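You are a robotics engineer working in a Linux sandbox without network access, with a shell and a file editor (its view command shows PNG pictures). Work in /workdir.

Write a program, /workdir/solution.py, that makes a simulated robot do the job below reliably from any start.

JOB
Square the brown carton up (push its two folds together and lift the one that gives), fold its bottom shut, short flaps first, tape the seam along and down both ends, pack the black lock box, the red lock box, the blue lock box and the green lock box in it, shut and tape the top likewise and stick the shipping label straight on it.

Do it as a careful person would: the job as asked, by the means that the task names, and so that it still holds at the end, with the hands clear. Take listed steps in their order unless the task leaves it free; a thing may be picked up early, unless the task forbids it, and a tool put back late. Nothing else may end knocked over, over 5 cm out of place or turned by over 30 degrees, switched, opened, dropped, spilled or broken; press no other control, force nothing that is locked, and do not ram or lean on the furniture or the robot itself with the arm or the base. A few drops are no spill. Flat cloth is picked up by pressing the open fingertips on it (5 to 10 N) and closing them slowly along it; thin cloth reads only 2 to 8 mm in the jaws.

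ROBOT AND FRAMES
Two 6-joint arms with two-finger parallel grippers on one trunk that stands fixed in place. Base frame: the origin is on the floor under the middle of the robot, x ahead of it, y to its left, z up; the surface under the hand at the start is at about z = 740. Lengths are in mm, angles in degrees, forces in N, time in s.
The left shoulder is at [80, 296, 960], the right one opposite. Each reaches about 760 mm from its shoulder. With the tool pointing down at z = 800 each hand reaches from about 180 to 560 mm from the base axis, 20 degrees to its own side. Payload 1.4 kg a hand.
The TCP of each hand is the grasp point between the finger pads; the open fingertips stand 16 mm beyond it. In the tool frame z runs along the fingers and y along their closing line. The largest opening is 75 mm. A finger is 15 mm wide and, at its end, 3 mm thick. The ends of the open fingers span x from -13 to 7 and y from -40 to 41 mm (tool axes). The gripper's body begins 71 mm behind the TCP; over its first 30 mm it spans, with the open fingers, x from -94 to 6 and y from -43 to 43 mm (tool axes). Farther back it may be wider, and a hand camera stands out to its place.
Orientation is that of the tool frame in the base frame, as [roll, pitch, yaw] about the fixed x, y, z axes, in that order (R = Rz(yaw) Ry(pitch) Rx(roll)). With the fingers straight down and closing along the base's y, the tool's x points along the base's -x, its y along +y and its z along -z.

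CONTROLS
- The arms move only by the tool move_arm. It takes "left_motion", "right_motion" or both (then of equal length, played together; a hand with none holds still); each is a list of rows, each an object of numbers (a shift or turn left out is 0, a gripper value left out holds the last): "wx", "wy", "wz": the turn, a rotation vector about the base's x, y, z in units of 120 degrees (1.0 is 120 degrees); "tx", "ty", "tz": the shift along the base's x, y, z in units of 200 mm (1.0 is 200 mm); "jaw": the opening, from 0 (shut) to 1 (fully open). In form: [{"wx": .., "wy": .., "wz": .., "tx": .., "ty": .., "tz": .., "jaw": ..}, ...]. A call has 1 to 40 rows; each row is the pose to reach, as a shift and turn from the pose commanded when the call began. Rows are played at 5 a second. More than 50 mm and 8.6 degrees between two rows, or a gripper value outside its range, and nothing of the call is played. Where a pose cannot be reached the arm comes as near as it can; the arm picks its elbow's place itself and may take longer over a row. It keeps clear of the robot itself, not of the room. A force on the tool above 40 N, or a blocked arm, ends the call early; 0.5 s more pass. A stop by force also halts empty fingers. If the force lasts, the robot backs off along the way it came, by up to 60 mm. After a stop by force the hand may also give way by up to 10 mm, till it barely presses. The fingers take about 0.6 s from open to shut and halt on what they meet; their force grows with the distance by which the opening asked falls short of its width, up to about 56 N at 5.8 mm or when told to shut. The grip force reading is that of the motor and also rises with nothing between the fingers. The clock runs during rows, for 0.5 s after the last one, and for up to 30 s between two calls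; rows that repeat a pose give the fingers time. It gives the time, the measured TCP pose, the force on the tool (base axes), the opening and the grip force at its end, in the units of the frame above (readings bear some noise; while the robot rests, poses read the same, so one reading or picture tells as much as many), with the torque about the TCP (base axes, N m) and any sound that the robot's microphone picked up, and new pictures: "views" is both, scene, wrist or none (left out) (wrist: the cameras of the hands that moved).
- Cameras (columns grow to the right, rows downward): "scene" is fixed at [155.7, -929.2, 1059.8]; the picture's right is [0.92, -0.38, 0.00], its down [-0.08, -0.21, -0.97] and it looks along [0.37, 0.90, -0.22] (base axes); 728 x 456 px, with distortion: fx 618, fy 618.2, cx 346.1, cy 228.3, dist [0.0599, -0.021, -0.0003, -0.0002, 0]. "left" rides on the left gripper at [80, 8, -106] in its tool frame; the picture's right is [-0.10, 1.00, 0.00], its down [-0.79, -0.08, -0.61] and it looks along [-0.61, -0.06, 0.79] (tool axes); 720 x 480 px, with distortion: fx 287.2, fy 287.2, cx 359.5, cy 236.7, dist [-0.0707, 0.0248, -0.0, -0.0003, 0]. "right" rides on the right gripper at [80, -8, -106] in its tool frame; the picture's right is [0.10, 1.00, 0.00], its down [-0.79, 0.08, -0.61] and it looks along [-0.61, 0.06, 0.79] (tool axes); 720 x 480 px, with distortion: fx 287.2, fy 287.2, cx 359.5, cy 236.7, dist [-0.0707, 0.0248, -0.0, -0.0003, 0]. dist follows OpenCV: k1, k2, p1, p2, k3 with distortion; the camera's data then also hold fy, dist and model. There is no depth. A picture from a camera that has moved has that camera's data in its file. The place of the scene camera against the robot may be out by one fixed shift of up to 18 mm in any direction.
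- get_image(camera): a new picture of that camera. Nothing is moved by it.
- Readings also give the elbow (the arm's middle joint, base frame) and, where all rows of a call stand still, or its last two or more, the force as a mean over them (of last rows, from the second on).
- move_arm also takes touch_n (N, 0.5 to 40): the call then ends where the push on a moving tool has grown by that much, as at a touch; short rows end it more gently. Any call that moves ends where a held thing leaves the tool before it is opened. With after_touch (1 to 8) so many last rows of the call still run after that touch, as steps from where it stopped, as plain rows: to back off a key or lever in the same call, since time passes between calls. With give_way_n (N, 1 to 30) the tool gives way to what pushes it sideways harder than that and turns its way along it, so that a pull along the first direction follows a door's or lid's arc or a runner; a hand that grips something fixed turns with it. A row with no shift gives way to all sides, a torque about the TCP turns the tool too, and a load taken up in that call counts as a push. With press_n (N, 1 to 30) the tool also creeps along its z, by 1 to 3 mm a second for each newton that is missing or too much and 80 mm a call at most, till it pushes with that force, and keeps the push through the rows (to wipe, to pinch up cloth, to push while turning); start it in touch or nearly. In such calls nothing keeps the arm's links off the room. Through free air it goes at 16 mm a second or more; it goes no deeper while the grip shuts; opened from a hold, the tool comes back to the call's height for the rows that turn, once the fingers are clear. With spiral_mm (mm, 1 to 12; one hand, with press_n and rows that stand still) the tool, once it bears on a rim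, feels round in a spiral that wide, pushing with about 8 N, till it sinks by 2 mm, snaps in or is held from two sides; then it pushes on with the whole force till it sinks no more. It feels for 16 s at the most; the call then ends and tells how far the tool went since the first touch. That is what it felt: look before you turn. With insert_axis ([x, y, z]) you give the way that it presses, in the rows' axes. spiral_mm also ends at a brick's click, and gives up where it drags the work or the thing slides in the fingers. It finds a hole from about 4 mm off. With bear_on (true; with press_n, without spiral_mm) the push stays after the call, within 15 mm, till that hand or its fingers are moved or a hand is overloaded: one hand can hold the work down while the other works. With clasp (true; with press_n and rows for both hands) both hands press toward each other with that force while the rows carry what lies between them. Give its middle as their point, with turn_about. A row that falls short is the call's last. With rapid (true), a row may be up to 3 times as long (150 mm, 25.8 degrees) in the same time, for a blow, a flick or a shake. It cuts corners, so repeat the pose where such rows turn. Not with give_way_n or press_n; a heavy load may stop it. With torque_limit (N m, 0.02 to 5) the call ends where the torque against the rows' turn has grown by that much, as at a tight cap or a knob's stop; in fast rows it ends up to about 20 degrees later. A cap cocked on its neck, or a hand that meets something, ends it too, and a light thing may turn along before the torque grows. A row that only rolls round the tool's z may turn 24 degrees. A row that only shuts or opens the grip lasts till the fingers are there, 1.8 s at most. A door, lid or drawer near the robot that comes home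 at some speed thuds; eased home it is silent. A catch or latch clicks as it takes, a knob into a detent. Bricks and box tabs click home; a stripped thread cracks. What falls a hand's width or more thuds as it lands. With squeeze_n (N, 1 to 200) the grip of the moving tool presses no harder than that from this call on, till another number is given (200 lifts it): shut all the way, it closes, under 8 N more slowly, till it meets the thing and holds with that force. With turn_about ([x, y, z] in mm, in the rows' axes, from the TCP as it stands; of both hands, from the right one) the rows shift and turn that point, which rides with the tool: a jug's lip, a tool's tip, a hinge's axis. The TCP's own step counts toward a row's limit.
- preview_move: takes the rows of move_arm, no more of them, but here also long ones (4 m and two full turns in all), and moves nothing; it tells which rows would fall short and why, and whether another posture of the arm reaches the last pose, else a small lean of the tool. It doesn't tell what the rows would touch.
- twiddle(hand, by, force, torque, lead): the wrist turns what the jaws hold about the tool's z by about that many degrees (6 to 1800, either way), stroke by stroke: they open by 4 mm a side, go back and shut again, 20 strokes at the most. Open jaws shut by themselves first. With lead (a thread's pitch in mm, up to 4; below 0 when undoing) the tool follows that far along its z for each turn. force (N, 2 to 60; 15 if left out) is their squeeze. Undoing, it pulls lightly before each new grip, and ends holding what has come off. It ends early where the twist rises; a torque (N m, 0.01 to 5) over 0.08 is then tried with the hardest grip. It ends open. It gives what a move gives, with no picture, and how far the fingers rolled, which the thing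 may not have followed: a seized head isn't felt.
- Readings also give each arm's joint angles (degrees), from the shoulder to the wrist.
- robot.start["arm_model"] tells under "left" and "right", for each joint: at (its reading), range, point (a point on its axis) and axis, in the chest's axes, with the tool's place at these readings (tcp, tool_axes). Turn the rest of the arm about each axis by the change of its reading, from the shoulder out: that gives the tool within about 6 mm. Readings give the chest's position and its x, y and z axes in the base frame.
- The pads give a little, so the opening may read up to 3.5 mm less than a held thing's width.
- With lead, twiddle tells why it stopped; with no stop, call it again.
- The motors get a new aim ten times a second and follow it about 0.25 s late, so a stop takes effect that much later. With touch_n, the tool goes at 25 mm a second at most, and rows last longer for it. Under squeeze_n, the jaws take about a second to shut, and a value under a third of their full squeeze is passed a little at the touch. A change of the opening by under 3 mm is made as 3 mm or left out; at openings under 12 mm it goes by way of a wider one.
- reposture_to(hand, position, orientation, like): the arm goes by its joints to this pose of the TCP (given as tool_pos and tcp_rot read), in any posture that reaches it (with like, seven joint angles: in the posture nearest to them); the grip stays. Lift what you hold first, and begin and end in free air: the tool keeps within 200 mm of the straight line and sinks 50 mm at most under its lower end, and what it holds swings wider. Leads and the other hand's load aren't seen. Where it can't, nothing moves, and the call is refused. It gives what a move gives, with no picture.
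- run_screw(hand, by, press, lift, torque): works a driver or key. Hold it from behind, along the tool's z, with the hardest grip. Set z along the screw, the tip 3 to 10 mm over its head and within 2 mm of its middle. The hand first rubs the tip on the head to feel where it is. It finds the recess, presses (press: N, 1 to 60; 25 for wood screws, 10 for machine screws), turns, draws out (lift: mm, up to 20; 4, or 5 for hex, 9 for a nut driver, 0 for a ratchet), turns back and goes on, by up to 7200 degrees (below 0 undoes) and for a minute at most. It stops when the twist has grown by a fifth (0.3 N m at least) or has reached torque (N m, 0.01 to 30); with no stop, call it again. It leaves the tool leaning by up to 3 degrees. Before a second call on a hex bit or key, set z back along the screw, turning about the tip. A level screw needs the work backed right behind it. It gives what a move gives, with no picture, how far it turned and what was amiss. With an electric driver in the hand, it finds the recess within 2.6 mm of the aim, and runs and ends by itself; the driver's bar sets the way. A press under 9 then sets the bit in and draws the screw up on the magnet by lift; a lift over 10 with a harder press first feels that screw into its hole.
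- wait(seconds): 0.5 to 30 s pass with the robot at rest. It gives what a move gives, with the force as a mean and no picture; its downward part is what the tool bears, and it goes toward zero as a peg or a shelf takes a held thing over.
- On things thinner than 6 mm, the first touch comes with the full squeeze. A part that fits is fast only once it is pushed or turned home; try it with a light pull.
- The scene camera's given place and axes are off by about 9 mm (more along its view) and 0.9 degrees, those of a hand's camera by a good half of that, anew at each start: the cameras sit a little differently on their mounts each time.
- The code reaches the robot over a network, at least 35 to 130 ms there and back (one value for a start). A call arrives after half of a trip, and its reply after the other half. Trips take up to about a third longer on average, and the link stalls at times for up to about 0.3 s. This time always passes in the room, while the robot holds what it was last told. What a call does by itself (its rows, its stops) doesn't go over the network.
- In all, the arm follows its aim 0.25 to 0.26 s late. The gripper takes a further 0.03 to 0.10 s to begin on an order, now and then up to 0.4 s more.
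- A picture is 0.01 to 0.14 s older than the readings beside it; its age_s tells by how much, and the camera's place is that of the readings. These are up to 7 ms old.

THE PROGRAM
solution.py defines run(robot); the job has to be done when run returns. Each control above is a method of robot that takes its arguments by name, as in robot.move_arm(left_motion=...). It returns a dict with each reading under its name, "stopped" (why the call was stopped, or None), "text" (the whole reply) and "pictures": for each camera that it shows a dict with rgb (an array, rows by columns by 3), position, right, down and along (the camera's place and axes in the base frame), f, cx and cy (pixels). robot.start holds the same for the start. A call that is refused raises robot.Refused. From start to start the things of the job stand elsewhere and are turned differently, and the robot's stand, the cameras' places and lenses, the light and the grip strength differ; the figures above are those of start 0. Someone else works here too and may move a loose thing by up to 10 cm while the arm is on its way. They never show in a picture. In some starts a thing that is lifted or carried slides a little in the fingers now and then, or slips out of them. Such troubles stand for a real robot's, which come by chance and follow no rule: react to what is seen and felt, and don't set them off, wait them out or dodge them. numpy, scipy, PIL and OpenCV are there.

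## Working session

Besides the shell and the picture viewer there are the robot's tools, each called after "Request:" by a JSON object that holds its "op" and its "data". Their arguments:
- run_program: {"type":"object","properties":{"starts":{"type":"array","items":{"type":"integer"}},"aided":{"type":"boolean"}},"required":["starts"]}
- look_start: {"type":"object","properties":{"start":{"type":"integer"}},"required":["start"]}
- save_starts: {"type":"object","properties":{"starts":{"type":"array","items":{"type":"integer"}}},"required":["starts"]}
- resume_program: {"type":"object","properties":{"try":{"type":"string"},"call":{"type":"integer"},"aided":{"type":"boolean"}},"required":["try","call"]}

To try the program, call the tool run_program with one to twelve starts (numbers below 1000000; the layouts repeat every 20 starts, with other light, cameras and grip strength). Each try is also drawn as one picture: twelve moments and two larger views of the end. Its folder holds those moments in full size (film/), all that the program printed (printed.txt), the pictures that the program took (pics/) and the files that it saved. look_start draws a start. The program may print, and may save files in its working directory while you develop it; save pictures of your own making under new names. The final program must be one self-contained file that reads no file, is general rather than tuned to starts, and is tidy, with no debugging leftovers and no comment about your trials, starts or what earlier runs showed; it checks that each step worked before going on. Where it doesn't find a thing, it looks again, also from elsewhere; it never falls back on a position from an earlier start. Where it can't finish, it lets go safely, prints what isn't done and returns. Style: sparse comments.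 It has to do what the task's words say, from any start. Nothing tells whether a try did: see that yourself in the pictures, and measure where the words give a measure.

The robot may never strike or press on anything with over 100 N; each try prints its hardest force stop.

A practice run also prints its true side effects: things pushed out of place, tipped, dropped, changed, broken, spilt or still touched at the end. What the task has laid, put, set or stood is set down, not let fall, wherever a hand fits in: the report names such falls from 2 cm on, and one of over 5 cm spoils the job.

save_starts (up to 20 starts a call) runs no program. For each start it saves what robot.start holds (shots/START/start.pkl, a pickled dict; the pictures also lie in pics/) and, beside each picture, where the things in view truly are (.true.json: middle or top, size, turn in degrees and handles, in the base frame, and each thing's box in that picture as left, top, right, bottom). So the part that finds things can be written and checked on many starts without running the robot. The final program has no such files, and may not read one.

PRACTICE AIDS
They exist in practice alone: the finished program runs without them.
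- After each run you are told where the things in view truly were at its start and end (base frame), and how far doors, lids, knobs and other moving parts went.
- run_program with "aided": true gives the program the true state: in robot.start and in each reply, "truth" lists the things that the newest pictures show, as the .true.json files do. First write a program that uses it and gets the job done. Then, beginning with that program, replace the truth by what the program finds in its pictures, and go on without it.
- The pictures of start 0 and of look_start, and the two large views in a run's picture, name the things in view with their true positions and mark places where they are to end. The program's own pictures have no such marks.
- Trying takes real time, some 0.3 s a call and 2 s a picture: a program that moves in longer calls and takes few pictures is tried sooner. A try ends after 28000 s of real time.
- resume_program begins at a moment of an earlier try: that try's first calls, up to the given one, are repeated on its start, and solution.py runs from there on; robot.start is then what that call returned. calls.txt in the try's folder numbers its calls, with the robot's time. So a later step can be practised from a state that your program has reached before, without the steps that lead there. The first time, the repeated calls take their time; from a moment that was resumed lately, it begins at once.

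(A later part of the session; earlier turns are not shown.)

```bash
cd /workdir; ls dev; wc -l dev/*.py | tail -80; cat dev/build.sh dev/final.sh dev/s.sh
```

```text
bak081
bound.pkl
boxes.py
build.sh
bx.py
cal0.pkl
cal1.pkl
cal11.pkl
camerr.py
chk.py
chk2.py
core.py
core_old.py
dr.sh
dry.py
e1.py
e10.py
e11.py
e12.py
e13.py
e14.py
e15.py
e16.py
e17.py
e18.py
e19.py
e2.py
e20.py
e21.py
e22.py
e23.py
e24.py
e25.py
e26.py
e27.py
e28.py
e29.py
e3.py
e30.py
e31.py
e32.py
e33.py
e4.py
e40.py
e41.py
e42.py
e43.py
e44.py
e45.py
e46.py
e5.py
e50.py
e51.py
e52.py
e53.py
e6.py
e7.py
e8.py
e9.py
e_cal.py
ed.py
final.sh
find.py
fit1.py
fold.py
fold_old.py
fr.py
gun.py
job.py
job_clasp_old.py
kin0.py
kp.py
label.py
lag.py
last.sh
lay.py
layouts.pkl
lg.py
lib.py
main.py
mont.py
motion.py
motion_old.py
o.sh
ov.py
p1.py
pack.py
pick_cal.py
pv.py
pv2.py
pv3.py
r1.py
r2.py
r3.py
r4.py
r5.py
r6.py
r7.py
rig.py
rig0.py
s.sh
scan.py
sfm.py
show.sh
sight.py
snd.py
space.py
t_flip.py
t_ik.py
t_slide.py
t_sp.py
t_sp2.py
t_sv.py
t_ud.py
trk.py
vision.py
    13 dev/e24.py
    25 dev/e25.py
    32 dev/e26.py
    21 dev/e27.py
    25 dev/e28.py
    15 dev/e29.py
    19 dev/e3.py
    13 dev/e30.py
    12 dev/e31.py
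    17 dev/e32.py
    16 dev/e33.py
    25 dev/e4.py
    14 dev/e40.py
    19 dev/e41.py
    25 dev/e42.py
    12 dev/e43.py
    27 dev/e44.py
    20 dev/e45.py
    23 dev/e46.py
    19 dev/e5.py
     7 dev/e50.py
    20 dev/e51.py
    12 dev/e52.py
    22 dev/e53.py
    36 dev/e6.py
    19 dev/e7.py
    27 dev/e8.py
    24 dev/e9.py
    26 dev/e_cal.py
     5 dev/ed.py
   281 dev/find.py
    55 dev/fit1.py
   227 dev/fold.py
   160 dev/fold_old.py
    18 dev/fr.py
   267 dev/gun.py
   270 dev/job.py
    34 dev/job_clasp_old.py
    19 dev/kin0.py
    15 dev/kp.py
   149 dev/label.py
    16 dev/lag.py
    24 dev/lay.py
     9 dev/lg.py
    83 dev/lib.py
    87 dev/main.py
    21 dev/mont.py
   348 dev/motion.py
   167 dev/motion_old.py
    18 dev/ov.py
    19 dev/p1.py
   149 dev/pack.py
    11 dev/pick_cal.py
    13 dev/pv.py
    27 dev/pv2.py
    28 dev/pv3.py
    15 dev/r1.py
    22 dev/r2.py
    22 dev/r3.py
     9 dev/r4.py
    10 dev/r5.py
    23 dev/r6.py
    24 dev/r7.py
   200 dev/rig.py
   170 dev/rig0.py
    36 dev/scan.py
    84 dev/sfm.py
   210 dev/sight.py
    12 dev/snd.py
    50 dev/space.py
    20 dev/t_flip.py
    23 dev/t_ik.py
    18 dev/t_slide.py
    14 dev/t_sp.py
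    22 dev/t_sp2.py
     9 dev/t_sv.py
    14 dev/t_ud.py
     9 dev/trk.py
   210 dev/vision.py
  5365 total
#!/bin/bash
cd /workdir/dev; cat core.py vision.py sight.py space.py motion.py find.py boxes.py job.py gun.py fold.py pack.py label.py main.py rig.py "$@" > ../solution.py; python3 -m py_compile ../solution.py
#!/bin/bash
cd /workdir/dev
{ cat <<'H'
"""Squares up a flat carton, folds and tapes its bottom, packs four lock boxes, shuts and tapes the top and labels it."""
H
cat core.py vision.py sight.py space.py motion.py find.py boxes.py job.py gun.py fold.py pack.py label.py main.py | grep -v '# dev$'
cat <<'T'


def run(robot):
    Packer(robot).work_through()
T
} > ../solution.py
python3 -m py_compile ../solution.py && wc ../solution.py
#!/bin/bash
# s.sh run starts...: compact logs
cd /workdir; r=$1; shift
for s in "$@"; do echo "== $s"; sed -E 's/^(#[0-9]+) t=.* (heard: .*|stopped: .{0,70}).*$/\1 \2/; s/bb=90 fb=90 lb=90 rb=90//; s/([0-9]\.[0-9][0-9])[0-9]{3,}/\1/g; s/\. / /g; s/\.\]/]/g; s/ +/ /g; s/\[ /[/g; s/ \]/]/g; s/ lock box//; s/brown carton/flat/; s/blue tape gun/gun/' runs/${r}_start$s/out.txt | grep -v "^resumed" | grep -E "${G:-.}" | cut -c1-${W:-170} | tail -n ${T:-200}; tail -n 3 runs/${r}_start$s/printed.txt | cut -c1-200; done
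```

```bash
cd /workdir; G="DROP|landed|Trouble|RECOV|sealed|stopped|DONE|Not done|Error|FAILED|nudge|flip|move gun|found.* gun|MOVED.*carton" W=200 T=34 dev/s.sh 082 11 13 14 19
```

```text
== 11
nudge black [612 -212.3 20] 17 [(27.0, 'right', array([617.4, -221.9, 44.1]))]
DONE 198 568.0
 found 199 gun [122.4 -535.6 -16.5] [(0.89, 748)] err [1.5 2.2 0.3] 
DROP 0.59 [298.3 -746.9 1274.4] [325.3 -782.7 1240.7]
landed {'name': 'gun', 'centre': [314.0, -758.0, 1229.0], 'size': [307.0, 125.0, 58.0], 'yaw': -10.0, 'tilt': 116, 'foot_top_z': [1070.0, 1387.0], 'handles': [[264.0, -737.0, 1307.0]]}
 found 214 gun [300.2 -871.5 54.3] [(0.07, 77), (0.97, 916), (0.89, 500), (0.56, 500), (0.47, 497)] err [-1.4 2.9 -0.8] 
nudge gun [300.2 -871.5 54.3] 0 []
Trouble with folding and taping the bottom: the tape gun cannot be moved
nudge gun [300.2 -871.5 54.3] 0 []
Trouble with folding and taping the bottom: the tape gun cannot be moved
nudge gun [300.2 -871.5 54.3] 0 []
Trouble with folding and taping the bottom: the tape gun cannot be moved
nudge gun [300.2 -871.5 54.3] 0 []
Trouble with folding and taping the bottom: the tape gun cannot be moved
nudge gun [300.2 -871.5 54.3] 0 []
Trouble with folding and taping the bottom: the tape gun cannot be moved
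Not done: folding and taping the bottom, turning it over, packing the boxes, folding and taping the top, labelling, putting the tape gun back, clearing the hands
== 13
DONE 64 201.2
move gun [440 -480 60] -70 0 0 30.0
 found 65 gun [443.8 -493.9 13.3] [(0.88, 617)] err [0.1 4.5 -0] 
 found 74 gun [437.4 -479.5 59.7] [(0.82, 983), (0.82, 982), (0.71, 631), (0.73, 629), (0.53, 624)] err [-1.1 4.9 0.4] 
 found 75 gun [437.4 -479.5 59.7] [(0.92, 638)] err [-1.1 4.9 0.4] 
DROP 0.76 [535.2 -401.2 1014] [542.7 -404.9 958.6]
landed {'name': 'gun', 'centre': [558.0, -356.0, 802.0], 'size': [307.0, 125.0, 58.0], 'yaw': 161.0, 'tilt': 90, 'foot_top_z': [736.0, 868.0], 'handles': [[647.0, -387.0, 817.0]]}
 MOVED 86 carton leaflet [18 3 0] 1 0
 found 94 gun [548 -484.2 164.3] [(0.32, 294), (0.72, 463), (0.35, 287), (0.28, 281), (0.47, 479)] err [-12.9 -129.5 3] 90
nudge gun [548 -484.2 164.3] 13 [(0.88, 'right', array([473.2, -384.3, 127.8]))]
Trouble with folding and taping the bottom: the tape gun cannot be found
nudge gun [548 -484.2 164.3] 13 [(0.88, 'right', array([473.2, -384.3, 127.8]))]
Trouble with folding and taping the bottom: the tape gun cannot be found
nudge gun [548 -484.2 164.3] 13 [(0.88, 'right', array([473.2, -384.3, 127.8]))]
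Trouble with folding and taping the bottom: the tape gun cannot be found
nudge gun [548 -484.2 164.3] 13 [(0.88, 'right', array([473.2, -384.3, 127.8]))]
Trouble with folding and taping the bottom: the tape gun cannot be found
nudge gun [548 -484.2 164.3] 13 [(0.88, 'right', array([473.2, -384.3, 127.8]))]
Trouble with folding and taping the bottom: the tape gun cannot be found
Not done: folding and taping the bottom, turning it over, packing the boxes, folding and taping the top, labelling, putting the tape gun back, clearing the hands
== 14
DONE 64 201.3
move gun [460 -540 30] -70 0 0 30.0
 found 65 gun [467.3 -516.1 1.8] [(0.91, 573)] err [0.7 3.4 0.6] 
 found 74 gun [459.6 -538.1 30] [(0.97, 1121)] err [0.9 4.4 -0.2] 
 found 75 gun [459.6 -538.1 30] [(0.88, 559)] err [0.9 4.4 -0.2] 
DROP 0.41 [483.1 -536.8 935.5] [486.3 -508.6 887]
landed {'name': 'gun', 'centre': [522.0, -619.0, 789.0], 'size': [307.0, 125.0, 58.0], 'yaw': 113.0, 'tilt': 90, 'foot_top_z': [676.0, 903.0], 'handles': [[558.0, -706.0, 772.0]]}
 found 96 gun [159.6 -854.3 -174.9] [(0.0, 0), (0.7, 326), (0.89, 319), (0.67, 310), (0.49, 224)] err None 
nudge gun [159.6 -854.3 -174.9] 0 []
Trouble with folding and taping the bottom: the tape gun cannot be moved
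nudge gun [159.6 -854.3 -174.9] 0 []
Trouble with folding and taping the bottom: the tape gun cannot be moved
nudge gun [159.6 -854.3 -174.9] 0 []
Trouble with folding and taping the bottom: the tape gun cannot be moved
nudge gun [159.6 -854.3 -174.9] 0 []
Trouble with folding and taping the bottom: the tape gun cannot be moved
nudge gun [159.6 -854.3 -174.9] 0 []
Trouble with folding and taping the bottom: the tape gun cannot be moved
Not done: folding and taping the bottom, turning it over, packing the boxes, folding and taping the top, labelling, putting the tape gun back, clearing the hands
== 19
DONE 154 443.8
move gun [100 -540 -20] -70 0 0 30.0
 found 155 gun [117.6 -528 -34.7] [(0.89, 669)] err [2.3 1.7 -0.5] 
 found 164 gun [102.1 -539.8 -19.1] [(0.96, 1095)] err [3.8 2.8 0.2] 
 found 165 gun [102.1 -539.8 -19.1] [(0.88, 572)] err [3.8 2.8 0.2] 
DROP 0.44 [266.3 -586.8 886.4] [282.4 -558.1 841]
 MOVED 170 carton leaflet [9 -3 0] 2 0
landed {'name': 'gun', 'centre': [312.0, -564.0, 769.0], 'size': [307.0, 125.0, 58.0], 'yaw': 70.0, 'tilt': 0, 'foot_top_z': [740.0, 798.0], 'handles': [[296.0, -658.0, 769.0]]}
 found 180 gun [309.1 -559.2 69.4] [(0.36, 401), (0.96, 1050), (0.55, 599), (0.77, 600), (0.5, 600)] err [-2.1 3.3 -0.4] 
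nudge gun [309.1 -559.2 69.4] 10 [(40.99, 'right', array([284.9, -537.6, 37.5]))]
 found 182 gun [309.1 -559.2 69.4] [(0.91, 518)] err [-2.1 3.3 -0.4] 
 found 186 gun [282.7 -537.9 37] [(0.97, 1157)] err [0.5 4.5 0.3] 
move gun [100 -540 -20] -70 0 0 30.0
 found 187 gun [282.7 -537.9 37] [(0.76, 497)] err [0.5 4.5 0.3] 
 found 196 gun [100.9 -540.1 -20.3] [(0.95, 1082)] err [3.7 2.5 -0.1] 
Trouble with folding and taping the bottom: the carton has left the fingertips
Trouble with folding and taping the bottom: no room to fold the short flaps
Trouble with folding and taping the bottom: no room to fold the long flaps
Trouble with folding and taping the bottom: no room to fold the long flaps
Trouble with folding and taping the bottom: no room to fold the long flaps
Not done: folding and taping the bottom, turning it over, packing the boxes, folding and taping the top, labelling, putting the tape gun back, clearing the hands
```

```bash
cd /workdir/dev; cat job.py main.py
```

```text
FLAT_PLACE = np.array([465., -90, 0])
TIP_CORNERS = np.array([[x, y, 16.] for x in (-7, 6.5) for y in (-3, 3)])


class Job(Boxes):
    def on_wall(self, angle, x, R):
        """The fingertips under the fold that rises, in the flat carton's frame."""
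        angle = np.asarray(angle, float)
        c, s = np.cos(np.radians(angle)), np.sin(np.radians(angle))
        r, out = np.interp(angle, [0, 45, 90, 110], [154.5, 149, 142, 138]), np.interp(angle, [0, 6, 45, 90], [1, 6, 7, 6])
        p = np.stack([0 * c, -109.5 - r * c - out * s, 4 + r * s - out * c], -1)
        return tip_at(p + x * X, turn(X, np.interp(angle, [20, 90], [0, 10])) @ R)

    def plan_square(self, C):
        """A way for the left fingertips in between the layers and a place for the right ones, in the carton's frame."""
        tilt, side, roll, y = combinations([28, 36, 45], np.arange(-50, 31, 10), [90, -90], [10, 40, 70, 95])
        way = np.array([[-136, 0, 40], [-136, 0, 0], [-114, 0, 0], [-112, 0, 3]]) + y[:, None, None] * Y
        pins = tip_at(way, facing(0, tilt, side, roll)[:, None])
        borne = np.flatnonzero(self.on_table(apply(C, way[:, -1])) > 8)
        bonus = 4 * (roll > 0) - tilt / 10 - np.abs(side + 15) / 8 - np.abs(y - 40) / 30
        left = self.ranked('left', C @ pins[borne], ('carton', 'table'), 0, bonus[borne], count=40)
        tilt, side, yaw, x = combinations([-10, 0, 10, 20, 30, 40], [3, 10], [-30, -15, 0, 15, 30], [-30, -15, 0, 15, 30])
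        R = facing(yaw, tilt, side)
        arcs = self.on_wall([0, 10, 30, 60, 90, 115, 135], x[:, None, None], R[:, None])
        arcs[:, 0, 1, 3] -= 6
        right = self.ranked('right', C @ arcs, ('carton', 'table'), 0, -np.abs(yaw) / 6 - np.abs(tilt - 10) / 12 - np.abs(x + 15) / 20, count=40)
        score, i, j = self.pair({'left': C @ pins[borne][:, [3] * 7], 'right': C @ arcs}, {'left': left, 'right': right})
        print('square', placing(C), left[:1], right[:1], score)  # dev
        return (pins[borne[i]], x[j], R[j]) if score > 18 and self.plan_stand(carton_pose(*placing(C) - [6, 0, 0])) else None

    def flat_place(self):
        """A place to which the flat carton can be drawn and where there is room to square it up."""
        C, outline = self.flat, ([-122, -261], [122, 110], ('carton', 'platform'))
        moves = np.transpose(combinations(np.arange(-100, 221, 20), np.arange(-100, 161, 20), np.arange(-60, 61, 10)))
        goals, lagging = (pose(apply(C, -75 * Y) + moves * [1, 1, 0], turn(Z, moves[:, 2] * share) @ C[:3, :3]) @ pose(75 * Y) for share in (1, .3))
        room = self.room_for(goals, *outline)
        cost = norm(moves * [1, 1, 3], axis=1) / 2 + norm((np.array([placing(G) for G in goals]) - FLAT_PLACE) * [1, .7, 2.5], axis=1) - 3 * np.minimum(room, 25)
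        usable = np.flatnonzero((room > 8) & (goals[:, 0, 3] > 448) & (self.on_table(apply(goals, [-122, 40, 0])) > 20))
        least, t = min(self.room_for(C, *outline) - 2, 8), np.linspace(0, 1, 8)
        free = (goals[i] for i in usable[np.argsort(cost[usable])[:300]]
                if self.room_for(np.r_[blend(C, goals[i], t), blend(C, lagging[i], t)], *outline).min() > least)
        return next((G for G, attempt in zip(free, range(8)) if self.plan_square(G) and self.plan_square(shifted(G, -12 * X))), None)

    def slide_flat(self):
        """Moves the boxes that are in the way, then the flat carton to a better place."""
        zone = block(place(FLAT_PLACE), [-150, -261, 0], [122, 110, 36])
        order, blocks = sorted(COLOURS, key=lambda c: self.box_gap(self.boxes[c], [zone])), self.blocks
        for count in range(5):
            self.blocks = {name: b for name, b in blocks.items() if name not in order[:count]}
            G, self.blocks = self.flat_place(), blocks
            if G is not None:
                break
        else:
            raise Failed('no room to square the carton up')
        print('clear', order[:count])  # dev
        for colour in order[:count]:
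            self.move_box(colour, self.free_places(colour, [block(F, [-190, -270, 0], [140, 150, 36]) for F in blend(self.flat, G, [.4, 1])]))
        self.find_flat()
        self.drag_flat(G)
        self.put_flat(G)
        self.find_flat()

    def drag_flat(self, G):
        """Spread fingertips, pressed on the flat carton, draw it to G."""
        C = self.flat
        azimuth, tilt, x, y = combinations(np.arange(-120, 121, 20), np.arange(-20, 61, 10), [-25, 0, 25], [-110, -75, -40])
        holds = inv(C) @ tip_at(apply(C, np.c_[x, y, 0 * x + 8]), facing(azimuth, tilt))
        ways = shifted(blend(C, G, [0, 0, .5, 1, 1]) @ holds[:, None], np.outer([50, 0, 0, 0, 50], Z))
        ease = -np.abs(tilt) / 5 - np.hypot(x, y + 75) / 15
        self.park(*HANDS)
        found = [(score, h, i) for h in HANDS for score, i in self.ranked(h, ways, ('carton', 'table'), 70, ease, False, 8, 20)]
        if not found:
            raise Failed('the flat carton is out of reach')
        score, h, i = max(found)
        print('drag', placing(C), placing(G), h, score, azimuth[i], tilt[i], x[i], y[i])  # dev
        way, along = ways[i], unit(ways[i, 3, :3, 3] - ways[i, 1, :3, 3] + 1e-6)
        self.travel(**{h: way[0]}, jaw={h: 70})
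        self.go(**{h: shifted(way[1], 3 * Z)}, speed=60)
        self.go(**{h: way[1]}, rows=4, push={h: -8 * Z})
        self.stay(h, push={h: 2 * along - 8 * Z})
        self.go(**{h: way[2:4]}, speed=40, spin=15, hold=1)
        for pull in (3.5, 5, 6.5, 8):
            if 4 < self.arms[h].lag @ along < 45:
                self.go(**{h: way[3]}, rows=3, push={h: pull * along - 8 * Z}, hold=1)
        self.stay(h, push={h: 0 * Z})
        self.go(**{h: way[4]})

    def pin_down(self, pin, height):
        """The left fingertips feel for the table, then slide in over the lower layer. Gives how high they then rest."""
        self.go(left=pin[0], speed=60)
        self.go(left=shifted(pin[1], 5 * Z), speed=50)
        self.go(left=pin[1], rows=4, push={'left': -12 * Z})
        table = self.left.tip[2]
        lift = (np.clip(table - TABLE, -1, 4) + height) * Z
        self.go(left=shifted(pin[1], lift + 4 * Z), rows=3, push={'left': 0 * Z})
        self.go(left=shifted(pin[1], lift), hold=1)
        self.go(left=shifted(pin[2], lift), speed=25)
        self.go(left=pin[3], rows=4, push={'left': -12 * Z})
        print('pin', height, round(table - TABLE, 1), round(self.left.tip[2] - table, 1), apply(inv(self.flat), self.left.tip))  # dev
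        return self.left.tip[2] - table

    def raise_walls(self, x, R, toward):
        """Lifts the far fold, over the upright until the walls stay square. False where they do not follow."""
        C, shape, squared = self.flat, carton_shape(True, FLAP), False
        at = lambda *angles: C @ self.on_wall(angles, x, R)
        start = shifted(at(0)[0], -6 * C[:3, 1])
        self.go(right=start, speed=60)
        self.go(right=at(0), speed=10, push={'right': 4 * unit((toward - start[:3, 3]) * [1, 1, 0])})
        self.go(right=at(6, 12, 20, 30), speed=35)
        self.go(right=at(40, 50, 60), speed=60, push={'right': C[:3, 1]})
        self.state()  # dev
        for hold in (55, 90, 120):
            self.go(right=at(*np.linspace(60, 138, 8)[1:]), speed=110, hold=hold, push={'right': -Z})
            self.go(left=self.left.goal, right=at(*np.linspace(138, 60, 8)[1:]), speed=70, hold=2, push={'right': 0 * Z}, views='wrist')
            views = self.seen()
            fits = [shape.fit(views, [*placing(C @ pose(WIDE / 2 * np.sin(np.radians(s)) * Y)), s, 0, 0, 0, 0]) for s in range(-28, 21, 8)]
            p, share, length = max(fits, key=lambda f: f[1] * f[2])
            print('walls', p, share, length, self.wall_angle())  # dev
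            squared = share > .55 and length > 600
            if not squared or p[3] > -2:
                break
        if squared:
            self.shear = p[3]
            self.put_carton(carton_pose(*p[:3]))
        return squared

    def square(self):
        """Holds the lower layer down and lifts the fold that gives."""
        height = 4.5
        for attempt in range(12):
            if self.carton is not None:
                return self.find_carton()
            plan = self.plan_square(self.flat)
            if plan is None:
                self.slide_flat()
                continue
            pin, x, R = plan
            self.make_room([block(self.flat, [-130, -115, 0], [155, 115, 36])])
            goals = {'left': self.flat @ shifted(pin[0], 40 * Z), 'right': self.flat @ shifted(self.on_wall(0, x, R), [0, -6, 90])}
            if not self.arrive(goals, self.find_flat, jaw={h: 0 for h in HANDS}):
                continue
            pin = self.flat @ pin
            rise = self.pin_down(pin, height)
            squared = 1.3 < rise < 5.2 and self.raise_walls(x, R, pin[3, :3, 3])
            self.go(left=shifted(pin[3], -70 * pin[3, :3, 2]), right=self.above('right', 40), push={'left': 0 * Z})
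            if not squared:
                height = np.clip(height + (1.3 if rise < 1.3 else -1), 2.5, 7.5)
                self.find_flat()
        raise Failed('the carton cannot be squared up')

    def on_flap(self, side, angles, along, R, r=62.):
        """Tool poses with the shut fingertips on the outside of a flap."""
        F = self.carton @ flap_pose(side, np.asarray(angles, float))
        return tip_at(apply(F, np.stack(np.broadcast_arrays(6., along, r), -1)), R, [-1.5, 0, 12])

    def plan_stand(self, K, below=FLAP, sag=4.):
        """The carton's way from lying to standing at the work place, the hand for it and that hand's way."""
        goal, t = carton_pose(*placing(self.work), TALL / 2 + below), np.linspace(0, 1, 9)[1:]
        start = bearing(K[:3, 1]) - 90
        y, swing, roll, off = combinations([-50, -25, 0, 25, 50], [-55, -45, -30, -15, 0, 15, 30, 45, 55], [90, -90], [0, -10, -20])
        path = pose(blend(K, goal, t)[:, :3, 3], turn(Z, start + np.interp(t, [.2, 1], [0, wrap(bearing(goal[:3, 0]) - start, 180)])) @ turn(Y, 90 * t - 90))
        path = shifted(path, (TABLE + np.interp(t, [.3, .6], [0, 15]) - apply(path[:, None], outline(below))[..., 2].min(-1))[:, None] * Z)
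        end = pose(goal[:3, 3], path[-1:, :3, :3])
        grips = pose(y[:, None] * Y + 54 * Z, turn(X, swing) @ DOWN @ turn(Z, roll))
        first = K @ pose(flap_pose(0, 0)[:3, 3]) @ pose(54 * Z, turn(-Y, off)) @ pose(-54 * Z) @ grips
        carried = np.r_[path, end, end] @ flap_pose(0, np.r_[np.interp(t, [0, .4], [-12, -sag]), -sag, 0]) @ grips[:, None]
        ways = np.concatenate([(first @ pose(-55 * Z))[:, None], first[:, None], carried, carried[:, -1:] @ pose(-45 * Z)], 1)
        flaps, found = [b for name, b in carton_blocks(K, (0, 0, 0, 0), below).items() if 'flap' in name], []
        for h in HANDS:
            free = np.flatnonzero(np.min([block_gap(*self.arms[h].balls(first, 30), *b) for b in flaps], 0) > 2)
            bonus = (off / 4 - np.abs(y) / 20 - np.abs(swing) / 20)[free]
            found += [(score, h, free[i]) for score, i in self.ranked(h, ways[free], ('carton', *COLOURS), 20, bonus, count=40)]
        score, h, i = max(found, default=(-99, None, 0))
        self.info = round(score, 1), y[i], swing[i], roll[i], off[i]  # dev
        return (path, h, ways[i]) if score > -3 else None

    def stand_up(self):
        """Takes the lying carton by its upper long flap, lets it swing under the hand and stands it at the work place."""
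        plan = self.plan_stand(self.carton, self.below)
        if plan is None:
            if not self.shift_carton(self.work @ pose(36 * X)):
                raise Failed('no hold to stand the carton up by')
            return
        path, h, way = plan
        print('stand', h, self.info)  # dev
        self.make_room([block(K, *outline(self.below)[[0, -1]]) for K in path])
        self.park(self.other(h).hand)
        if not self.arrive({h: way[0]}, self.find_carton, jaw={h: 36}):
            return
        self.go(**{h: way[1]}, speed=60)
        self.stay(h, jaw={h: 0}, hold=4, squeeze_n=25)
        if 1 < self.arms[h].width < 6:
            self.put_carton(carton_pose(*placing(self.work), TALL / 2 + self.below), below=self.below)
            self.go(**{h: way[2:-3]}, speed=100, spin=30, hold=3)
            self.go(**{h: way[-3]}, speed=30)
            self.go(**{h: way[-2]}, spin=20, hold=2)
            self.state(self.arms[h].width)  # dev
            if self.arms[h].width < 1:
                raise Failed('the carton has left the fingers')
        self.stay(h, jaw={h: 36}, hold=3)
        self.go(**{h: self.arms[h].goal @ pose(-45 * Z)}, speed=80)
        self.find_carton()

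    def clasp(self, path, legs, goal, below, force=11.):
        """Takes the carton's end walls between two fingertips at the first of these frames and carries it through the others. False where out of reach."""
        azimuth, tilt, roll = combinations(np.arange(-60, 61, 15), np.arange(30, 80, 7), np.arange(0, 360, 15))
        ways, ranks, points = {}, {}, {}
        for h, s in SIDE.items():
            R = facing(azimuth - 90 * s, tilt, 0, roll)
            depth = s * R[:, 1] @ TIP_CORNERS.T
            points[h], depth = TIP_CORNERS[depth.argmin(1)], np.sort(depth, 1)
            holds = tip_at(s * LONG / 2 * Y, R, points[h])
            aside = shifted(holds, 25 * s * Y)
            ways[h] = np.concatenate([path @ holds[:, None], path[[0, -1]] @ aside[:, None]], 1)
            body = hand_balls(h, 0)
            off = s * apply(holds[:, None], body[:, :3])[..., 1] - body[:, 3] - LONG / 2
            free = np.flatnonzero((off > .1 * (16 - body[:, 2]) - 4).all(1))
            bonus = 6 * np.minimum(depth[:, 1] - depth[:, 0], 1.5) - np.abs(azimuth) / 20 - np.maximum(tilt - 58, 0)
            ranks[h] = [(score, free[i]) for score, i in self.ranked(h, ways[h][free], ('carton', *self.packed), 0, bonus[free], count=40)]
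        score, *chosen = self.pair(ways, ranks)
        if chosen[0] is None:
            return False
        print('lay', score, [(azimuth[i], tilt[i], roll[i]) for i in chosen], [r[0] for r in ranks.values()])  # dev
        at = lambda k: {h: ways[h][i, k] for h, i in zip(HANDS, chosen)}
        inward = lambda k, n: {h: -n * s * path[k, :3, 1] for h, s in SIDE.items()}
        if not self.arrive(at(-2), self.find_carton, jaw={h: 0 for h in HANDS}):
            return True
        for h, i in zip(HANDS, chosen):
            self.arms[h].point = points[h][i]
        self.go(**at(0), speed=25)
        for leg, hold in (([0], 1), *legs):
            self.go(**at(leg), speed=28, spin=12, rows=8, push=inward(leg[-1], force), hold=hold)
            self.state(self.count, self.left.lag, self.right.lag)  # dev
            if abs(norm(self.left.tip - self.right.tip) - LONG) > 18:
                raise Failed('the carton has left the fingertips')
        self.go(**at(len(path) - 1), rows=6, push=inward(-1, 0))
        self.go(**at(-1), speed=50)
        self.left.point = self.right.point = TIP
        self.put_carton(goal, OPEN if below != self.below else self.flaps.values(), below)
        self.find_carton()
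        return True

    def shift_carton(self, F):
        """Slides the carton over the table to a place."""
        height = max(self.carton[2, 3], TABLE + 70)
        start = place(self.carton_place)
        self.make_room([self.zone])
        return self.clasp(shifted(blend(start, F, [0, .5, 1]), (height - TABLE) * Z), [([1, 2], 2)], F @ inv(start) @ self.carton, self.below)

    def lay_down(self, pivot=-40.):
        """Lifts the standing carton off its middle, so that it swings over, and lays it down with its open end near."""
        goal = carton_pose(*placing(self.work @ pose(36 * X)))
        path = blend(self.carton @ pose(pivot * X), goal @ pose(-pivot * X, turn(Y, 90)), [0, .3, .4, 1, 1])
        path[1:-1, 2, 3] = TABLE + np.array([156, 178, 134])
        self.make_room([self.zone])
        if not (self.clasp(path, [([1, 2], 8), ([3, 4], 0)], goal, 2) or self.shift_carton(self.work)):
            raise Failed('no hold to turn the carton by')

    def set_up(self):
        """Brings the carton to stand at the work place, with the end that is to be worked on up."""
        for attempt in range(8):
            if self.lying:
                self.stand_up()
            elif self.taped and self.below == FLAP:
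                self.lay_down()
            elif near(place(self.carton_place), self.work, 45, 10) or not self.shift_carton(self.work):
                return
        raise Failed('the carton does not stand in its place')


class Packer(LabelJob):
    def back_off(self, h):
        arm, height = self.arms[h], 70
        if arm.load is None:
            arm.point = TIP
            if arm.gripping:
                self.stay(h, jaw={h: arm.width + 24}, hold=2)
        if self.carton is not None and (np.abs(apply(inv(self.carton), arm.tip)[:2]) < [WIDE / 2, LONG / 2]).all():
            height = max(height, self.carton[2, 3] + TALL / 2 + FLAP + 30 - arm.tip[2])
        for goal in (lambda: self.above(h, 15) @ pose(-15 * Z), lambda: self.above(h, height)):
            with suppress(Failed):
                self.go(**{h: goal()}, speed=60)

    def recover(self):
        """Takes the force off, backs both hands away, sets down what they hold and finds what may have moved."""
        thing, lost = self.carrying, False
        h = 'left' if self.left.load else 'right'
        self.stay(*HANDS, push={h: 0 * Z for h in HANDS}, hold=3)
        if thing not in (None, 'label') and self.arms[h].width < 15:
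            F = place(placing(self.arms[h].now @ inv(self.grip)))
            self.put_gun(F @ OVERTURNED) if thing == 'gun' else self.put_box(thing, F)
            self.release(h, 0)
            lost = True
        for hand in HANDS:
            self.back_off(hand)
        if self.carton is not None:
            with suppress(Failed):
                self.inspect_carton()
        if thing == 'gun':
            self.find_gun() if lost else self.lay_gun(self.gun)
        elif thing in COLOURS:
            self.seek_box(thing) if lost else self.set_box(h, self.boxes[thing])
        self.park(*HANDS)

    def seal(self, end):
        """Folds the upper end shut and tapes it; once more where the tape broke."""
        for last in (False, True):
            if self.taped == end:
                self.ready_gun()
                self.find_carton()
                self.set_up()
                self.fold()
                self.fetch_gun()
                self.tape(last)
                self.lay_gun(self.gun)
        self.find_carton()
        print('sealed', self.taped, self.shut)  # dev
        if not self.shut:
            self.taped = end
            raise Failed('the tape does not hold')

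    def turn_over(self):
        self.ready_gun()
        self.set_up()

    def steps(self):
        return (('looking the table over', self.survey), ('making room', self.choose_work_place), ('squaring the carton up', self.square),
                ('standing it on end', self.set_up), ('folding and taping the bottom', partial(self.seal, 0)), ('turning it over', self.turn_over),
                ('packing the boxes', self.pack), ('folding and taping the top', partial(self.seal, 1)), ('labelling', self.put_label_on),
                ('putting the tape gun back', self.return_gun), ('clearing the hands', lambda: self.park(*HANDS)))

    def work_through(self):
        steps, trouble = self.steps(), (Failed, self.robot.Refused)
        for k, (name, step) in enumerate(steps):
            if not self.first <= k < self.last: continue  # dev
            for attempt in range(5):
                try:
                    print('STEP', k, name, self.count, self.reply['time'], round(time.process_time()))  # dev
                    step()
                    break
                except trouble as reason:
                    print(f'Trouble with {name}: {reason}')
                    print('TROUBLE at', self.count)  # dev
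                for retry in range(2):
                    with suppress(*trouble):
                        self.recover()
                        break
                    print('RECOVERY failed', self.count)  # dev
            else:
                with suppress(*trouble):
                    if self.carrying == 'label':
                        self.put_label_back()
                    self.park(*HANDS)
                return print('Not done: ' + ', '.join(name for name, step in steps[k:]))
        print('DONE', self.count, self.reply['time'])  # dev
```

```bash
cd /workdir/dev; cat gun.py
```

```text
ROLLER, GUN_MASS = np.array([148., -53.5, 30.]), .44
TAPE_DEPTH, STEADY_WIDTH = 62, 36
WORK_GRIP = pose([-47, -19, 24], facing(0, 25, 0, 180))
GUN_BALLS = np.array([[35 + 38 * np.cos(a), 7 + 38 * np.sin(a), z, 18] for a in np.arange(0, 6.2, .63) for z in (17, 43)] +
                     [[x, -19, 29, 20] for x in (-135, -105, -75, -45)] +
                     [[x, y, z, 13] for x, y in ((148, -53.5), (126, -37), (104, -25)) for z in (13, 30, 47)])
GUN_MIDDLE, GUN_TAIL = np.array([20., -8, 28]), np.array([-132., -19, 30])
GUN_TOUCHES = np.array([[x, -19 + 10 * s, 30, 90 * s] for x in (-130, -85) for s in (1, -1)] +
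                       [[*[35, 7, 28] + 55 * heading(a), a] for a in (70, 110, 150, 250, 280)] + [[105, -49, 14, -100]])


def gun_on(S, along, up, lean):
    """The gun with its roller's axle at a place over the seam S, leaning forward from the upright."""
    along, up, lean = np.broadcast_arrays(along, up, np.asarray(lean, float))
    return S @ pose(np.stack([along, 0 * along, up], -1), turn(Y, lean) @ np.array([[0, -1, 0], [0, 0, 1], [-1, 0, 0.]])) @ pose(-ROLLER)


def gun_ways(F, grip):
    T = F @ grip
    return np.stack([T @ pose(-65 * Z), T, shifted(T, 35 * Z)], -3)


def flip_way(F):
    """The hand's way that lifts the overturned gun at F by its tail, swings it through and lays it over its nose; and where it then lies."""
    rise, Q = np.radians([68, 52, 36, 20, 6]), F @ inv(OVERTURNED) @ pose(apply(OVERTURNED, GUN_TAIL) * [1, 1, 0])
    along, up = np.r_[-5, 0, 0, 0, 60, 284 * np.cos(rise) - 50, 220], np.r_[86, 21, 170, 325, 310, 284 * np.sin(rise), 95]
    way = pose(np.c_[along, 0 * along, up], facing(0, np.r_[5, 5, 26, 48, np.linspace(20, 12, 7)]))
    return Q[..., None, :, :] @ way, Q @ pose(232 * X, turn(Z, 180)) @ pose(-GUN_TAIL * [1, 1, 0])


class GunJob(Job):
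    gun_used = False

    def grasp_gun(self, way, squeeze=200):
        """Shuts the fingers on the handle at way[1]. False where the gun is no longer where it was, or is missed."""
        there = self.arrive({'right': way[0]}, self.find_gun, jaw={'right': 50})
        self.home = self.home if self.gun_used else self.gun
        if not there:
            return False
        self.go(right=way[1], speed=70, hold=1)
        self.stay('right', jaw={'right': 0}, hold=4, squeeze_n=squeeze, views='wrist')
        if not 18 < self.right.width < 26:
            self.stay('right', jaw={'right': 50}, hold=2)
            self.go(right=way[0], speed=100)
            return False
        self.gun_used = True
        return True

    def take_gun(self, grip):
        way, arm = gun_ways(self.gun, grip), self.right
        if not self.grasp_gun(way):
            return False
        self.grip, self.carrying = grip, 'gun'
        self.seat = self.gun_seat()
        arm.hold(grip, GUN_BALLS, GUN_MIDDLE, GUN_MASS)
        arm.point = apply(inv(grip), ROLLER)
        self.blocks = {name: b for name, b in self.blocks.items() if not name.startswith('gun')}
        self.go(right=way[2], speed=60, hold=1)
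        return True

    def gun_seat(self):
        """Where the hand's camera sees the gun, against its place in the fingers."""
        F = self.right.now @ inv(self.grip)
        seen = GUN.carried(self.seen(False), F, [8, .5, 6, .5, .3, .5], [[x, 0, z, 0, 0, 0] for x in (0, -10, 10) for z in (0, -8)])[0]
        print('   in hand gun', (inv(F) @ seen)[:3, 3])  # dev
        self.show_gun()  # dev
        return (inv(F) @ seen)[:3, 3]

    def lay_gun(self, F):
        way = gun_ways(F, self.grip)
        self.travel(right=way[2], hold=1)
        if self.right.width < 15:
            raise Failed('the tape gun has left the fingers')
        self.go(right=way[1], speed=40)
        self.put_gun(F)
        self.release('right', 50)
        self.go(right=way[0], speed=100)
        self.find_gun()

    def flip_gun(self):
        """Turns the overturned gun right side up: it pivots in a light grip, and is held fast only while it is swung."""
        (way, goal), arm = flip_way(self.gun), self.right
        if not self.grasp_gun(way, 15):
            return
        arm.hold(pose(), NOTHING, 0 * Z, GUN_MASS)
        with suppress(Stopped):
            self.go(right=way[2:4], speed=70, spin=20, hold=4)
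            self.show_gun(False)  # dev
            self.stay('right', jaw={'right': 0}, hold=2)
            self.go(right=way[4], speed=60, spin=20, hold=2)
            self.show_gun(False)  # dev
            self.go(right=way[5], speed=30)
            self.show_gun(False)  # dev
        self.put_gun(goal)
        arm.drop()
        if arm.width > 15:
            self.stay('right', jaw={'right': 0}, hold=2, squeeze_n=15)
            self.go(right=way[6:10], speed=70, hold=1)
            self.show_gun(False)  # dev
            self.release('right', 50)
            self.go(right=way[10], speed=100)
        self.find_gun()

    def gun_room(self, F):
        """How far the gun at these places stays from other things and the work place, and inside the table's edge."""
        P = apply(F[..., None, :, :], GUN_BALLS[::2, :3])
        room, edge = np.min([block_gap(P, 18, *b) for b in [self.zone, *self.besides('gun')]], 0), self.on_table(P)
        return np.where((edge[..., :10].min(-1) > 20) & (edge.min(-1) > -30), room, -1)

    def handy(self, F, least=20):
        """Those of the places at which the gun is out of the way and can be taken for work or, overturned, be flipped; best first."""
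        room, ways = self.gun_room(F), gun_ways(F, WORK_GRIP)
        if self.overturned:
            ways, goals = flip_way(F)
            room = np.minimum(room, self.gun_room(goals))
        bonus = np.minimum(room, 70) / 10 - norm(F[:, :3, 3] - self.home[:3, 3], axis=1) / 60
        return F[room > least][[i for score, i in self.ranked('right', ways[room > least], ('gun', 'table'), 50, bonus[room > least])]]

    def gun_places(self):
        x, y, yaw = combinations(np.arange(100, 561, 20), np.arange(-680, -329, 20), np.arange(-60, 121, 10))
        F = pose(np.c_[x, y, 0 * x + TABLE], turn(Z, yaw))
        return self.handy(F @ pose(R=turn(Z, -90)) @ OVERTURNED if self.overturned else F)

    def move_gun(self, places):
        x, tilt, roll = np.transpose([(-70, 0, 0), (-66, 15, 0), (-64, 30, 0), (-47, 25, 180), (-47, 10, 180), (-47, -5, 180), (-50, -20, 180)])
        grips = pose(np.c_[x, 0 * x - 19, 0 * x + 24], facing(0, tilt, 0, roll))
        if self.overturned:
            grips = pose([-12, -38, 56], turn(X, 180)) @ shifted(grips, -12 * X * (tilt == 0)[:, None])
        holds = lambda F: np.reshape(self.ranked('right', gun_ways(F, grips), ('gun', 'table'), 50, -np.abs(tilt) / 10), (-1, 2))
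        for attempt in range(8):
            found = holds(self.gun)
            k, j = combinations(np.arange(len(found)), np.arange(len(places)))
            score, i = found[k, 0], found[k, 1].astype(int)
            best = len(k) and self.ranked('right', gun_ways(places[j], grips[i]), ('gun', 'table'), 50, score - j / 10, count=20)
            if best:
                n = best[0][1]
                print('move gun', placing(places[j[n]]), x[i[n]], tilt[i[n]], roll[i[n]], best[0][0])  # dev
                if self.take_gun(grips[i[n]]):
                    return self.lay_gun(places[j[n]])
                continue
            worth = lambda F: 20 + holds(F)[:, 0].max(initial=-20) - abs(norm(apply(F, [-100, -19, 0])[:2] - [60, -300]) - 330) / 4
            touches = GUN_TOUCHES if self.overturned else GUN_TOUCHES[:-1]
            plan = len(places) and self.plan_nudge('gun', self.gun, GUN_MIDDLE, GUN_BALLS, touches, [40, 80, 140], worth)
            if not plan:
                break
            self.gun_used = True
            self.nudge(plan, self.put_gun, self.find_gun)
        raise Failed('the tape gun cannot be moved')

    def right_gun(self):
        for attempt in range(5):
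            if not self.overturned:
                return
            self.park('left')
            self.flip_gun() if len(self.handy(self.gun[None], 5)) else self.move_gun(self.gun_places())
        raise Failed('the tape gun lies upside down')

    def ready_gun(self):
        """Shifts the gun on the table where it is in the way or the hand cannot take it for work as it lies."""
        self.right_gun()
        found = self.ranked('right', gun_ways(self.gun, WORK_GRIP)[None], ('gun', 'table'), 50)
        if not found or found[0][0] < 4 or self.gun_room(self.gun) < -5:
            self.move_gun(self.gun_places())

    def return_gun(self):
        x, y, yaw = combinations([0, -12, 12], [0, -12, 12], [0, -10, 10])
        order = np.argsort(np.abs(x) + np.abs(y) + np.abs(yaw))
        for attempt in range(3):
            self.right_gun()
            if near(self.gun, self.home, 25, 15):
                return
            self.move_gun((self.home @ pose(np.c_[x, y, 0 * x], turn(Z, yaw)))[order])
        raise Failed('the tape gun is not back in its place')

    def fetch_gun(self):
        for attempt in range(4):
            self.ready_gun()
            if self.take_gun(WORK_GRIP):
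                return
        raise Failed('the tape gun cannot be taken')

    def roll(self, s, z, lean, force, give=0., speed=35, **options):
        """One step of the gun's roller round the carton. Contact shifts the surface's place by up to give, the readings correct the drift."""
        S, force, held = self.seam, np.asarray(force, float), self.left.tip
        change = np.abs(force - self.right.push @ S[:3, :3]) @ [1, 0, .5]
        counter = np.array([-.7 * force[0], -apply(inv(S), held)[1] / 130 * abs(force[0]), -20])
        self.go(left=self.left.goal, right=gun_on(S @ pose(self.bias + self.trim), s, z, lean) @ self.grip, speed=speed, spin=15, hold=1,
                rows=int(change), push={'right': S[:3, :3] @ force, 'left': S[:3, :3] @ counter}, **options)
        self.seam = S @ pose((self.left.tip - held) @ S[:3, 0] * X)
        err = apply(inv(self.seam), self.right.tip) - [s, 0, z] - self.bias
        if norm(err) < 25:
            self.bias = np.clip(self.bias + np.clip(err, -give, give) * (force != 0), -14, 14)
            self.trim = np.clip(self.trim - .6 * err * (force == 0), -12, 12)
        self.state(self.count, s, z, round(lean), 'F', self.right.exerted() @ S[:3, :3], 'err', err, 'bias', self.bias, 'trim', self.trim, 'slid', apply(inv(self.carton), self.seam[:3, 3])[1].round(1))  # dev
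        self.sounds += [word for word in str(self.reply.get('heard')).split(', ') if word in ('rip', 'snap')]
        return err

    def steady(self, rights):
        """The left fingertips, spread so that it cannot spin, press the carton down beside the seam, clear of these poses of the right hand."""
        along, azimuth, tilt, roll = combinations([60, 72, 84], np.arange(90, 141, 10), [30, 40, 50, 60, 70], [0, 180])
        T = self.seam @ tip_at(np.c_[along, 0 * along - 55, 0 * along], facing(azimuth, tilt, 0, roll))
        ways = shifted(T[:, None], np.array([30, 0])[:, None] * Z)
        found = self.ranked('left', ways, 'carton', STEADY_WIDTH, -tilt / 6)
        if not found:
            raise Failed('the carton cannot be steadied')
        score, i = np.array(found).T
        i = i.astype(int)
        with self.left.supposing(push=-20 * Z), self.right.supposing(push=0 * Z):
            gap = np.min([self.arm_gap(T[i], right[None], (STEADY_WIDTH, None)) for right in rights], 0)
        k = np.argmax(np.minimum(gap, 16) + score / 2)
        print('steady', gap[k], score[k], along[i[k]], azimuth[i[k]], tilt[i[k]], roll[i[k]])  # dev
        self.go(left=shifted(self.left.goal, 25 * Z), push={'left': 0 * Z}, speed=50)
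        self.travel(left=ways[i[k], 0], jaw={'left': STEADY_WIDTH})
        self.go(left=shifted(T[i[k]], 2 * Z), speed=50)
        self.go(left=T[i[k]], speed=5, push={'left': -14 * Z})
        self.state(self.count, 'steady', self.left.exerted(), apply(inv(self.seam), self.left.tip))  # dev

    def tape(self, last):
        """Up one end, along the seam and down the other, where leaning back brings the blade onto the tape.
        The end counts as taped where the strip is whole, or is the last one."""
        self.seam = self.carton @ pose((TALL / 2 + 2) * Z, turn(Z, 90))
        self.bias, self.trim, self.sounds = -4.5 * Z, np.zeros(3), []
        self.travel(right=gun_on(self.seam, -160, -55, 0) @ self.grip, hold=1, views='wrist')
        if self.right.width < 15 or norm(self.gun_seat() - self.seat) > 4.5:
            raise Failed('the tape gun has slid in the fingers')
        self.roll(-140, -TAPE_DEPTH, 0, 0 * X)
        self.roll(-134, -TAPE_DEPTH, 0, 0 * X)
        self.roll(-127, -TAPE_DEPTH, 0, 1.5 * X, 8)
        for z, give in ((-TAPE_DEPTH, 3), (-45, 1), (-28, 1)):
            self.roll(-125, z, 0, 5.5 * X, give)
        begun, self.sounds = 'rip' in self.sounds, []
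        if self.roll(-125, -11, 0, 5.5 * X)[0] < 10:
            self.roll(-126, -10, 1, 0 * X)
            self.roll(-124, 20, 2, 0 * X)
            self.roll(-100, 20, 4, 0 * X)
            self.roll(-98, 13, 5, -2 * Z, 8)
        stops = np.array([-98, -75, -50, -35, -20, 10, 40, 70, 96])
        leans = np.interp(stops, [-100, -20, 100], [5, 10, 39])
        gaps = self.arm_gap(self.left.goal[None], gun_on(self.seam, stops, 12, leans) @ self.grip)
        for k, (s, lean) in enumerate(zip(stops, leans)):
            if k == np.clip(np.argmax(gaps < 8), 3, 5):
                self.steady(gun_on(self.seam @ pose(self.bias + self.trim), [60, 108, 134, 125, 128], [12, 17, 5, -62, -62], [30, 42, 45, 47, 31]) @ self.grip)
            self.roll(s, 12, lean, -6 * Z, 2)
        self.roll(108, 17, 42, 0 * X)
        self.bias[0] = 0
        for attempt in range(3):
            self.roll(135, 14, 44, 0 * X)
            if self.roll(136, -11, 46, 0 * X)[2] < 10:
                break
            self.seam, self.trim[2] = self.seam @ pose(10 * X), 0
        self.roll(126, -11, 47, -1.5 * X, 8)
        for z in (-11, -28):
            self.roll(125, z, 47, -6 * X, 2)
        whole, self.sounds = begun and 'snap' not in self.sounds and len(self.sounds) > 6, []
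        for z in (-45, -TAPE_DEPTH):
            self.roll(125, z, 47, -6 * X, 2)
        whole &= 'rip' in self.sounds
        for s, lean in ((125, 41), (126, 36), (128, 31)):
            self.roll(s, -TAPE_DEPTH, lean, -5 * X)
            if self.sounds[-1:] == ['snap']:
                break
        self.taped += bool(whole) or last
        self.roll(135, -TAPE_DEPTH, lean, 0 * X)
        self.go(right=gun_on(self.seam, [160, 160], [-55, 40], [38, 25]) @ self.grip)
        self.go(left=self.above('left', 30), push={'left': 0 * Z}, speed=60)
```

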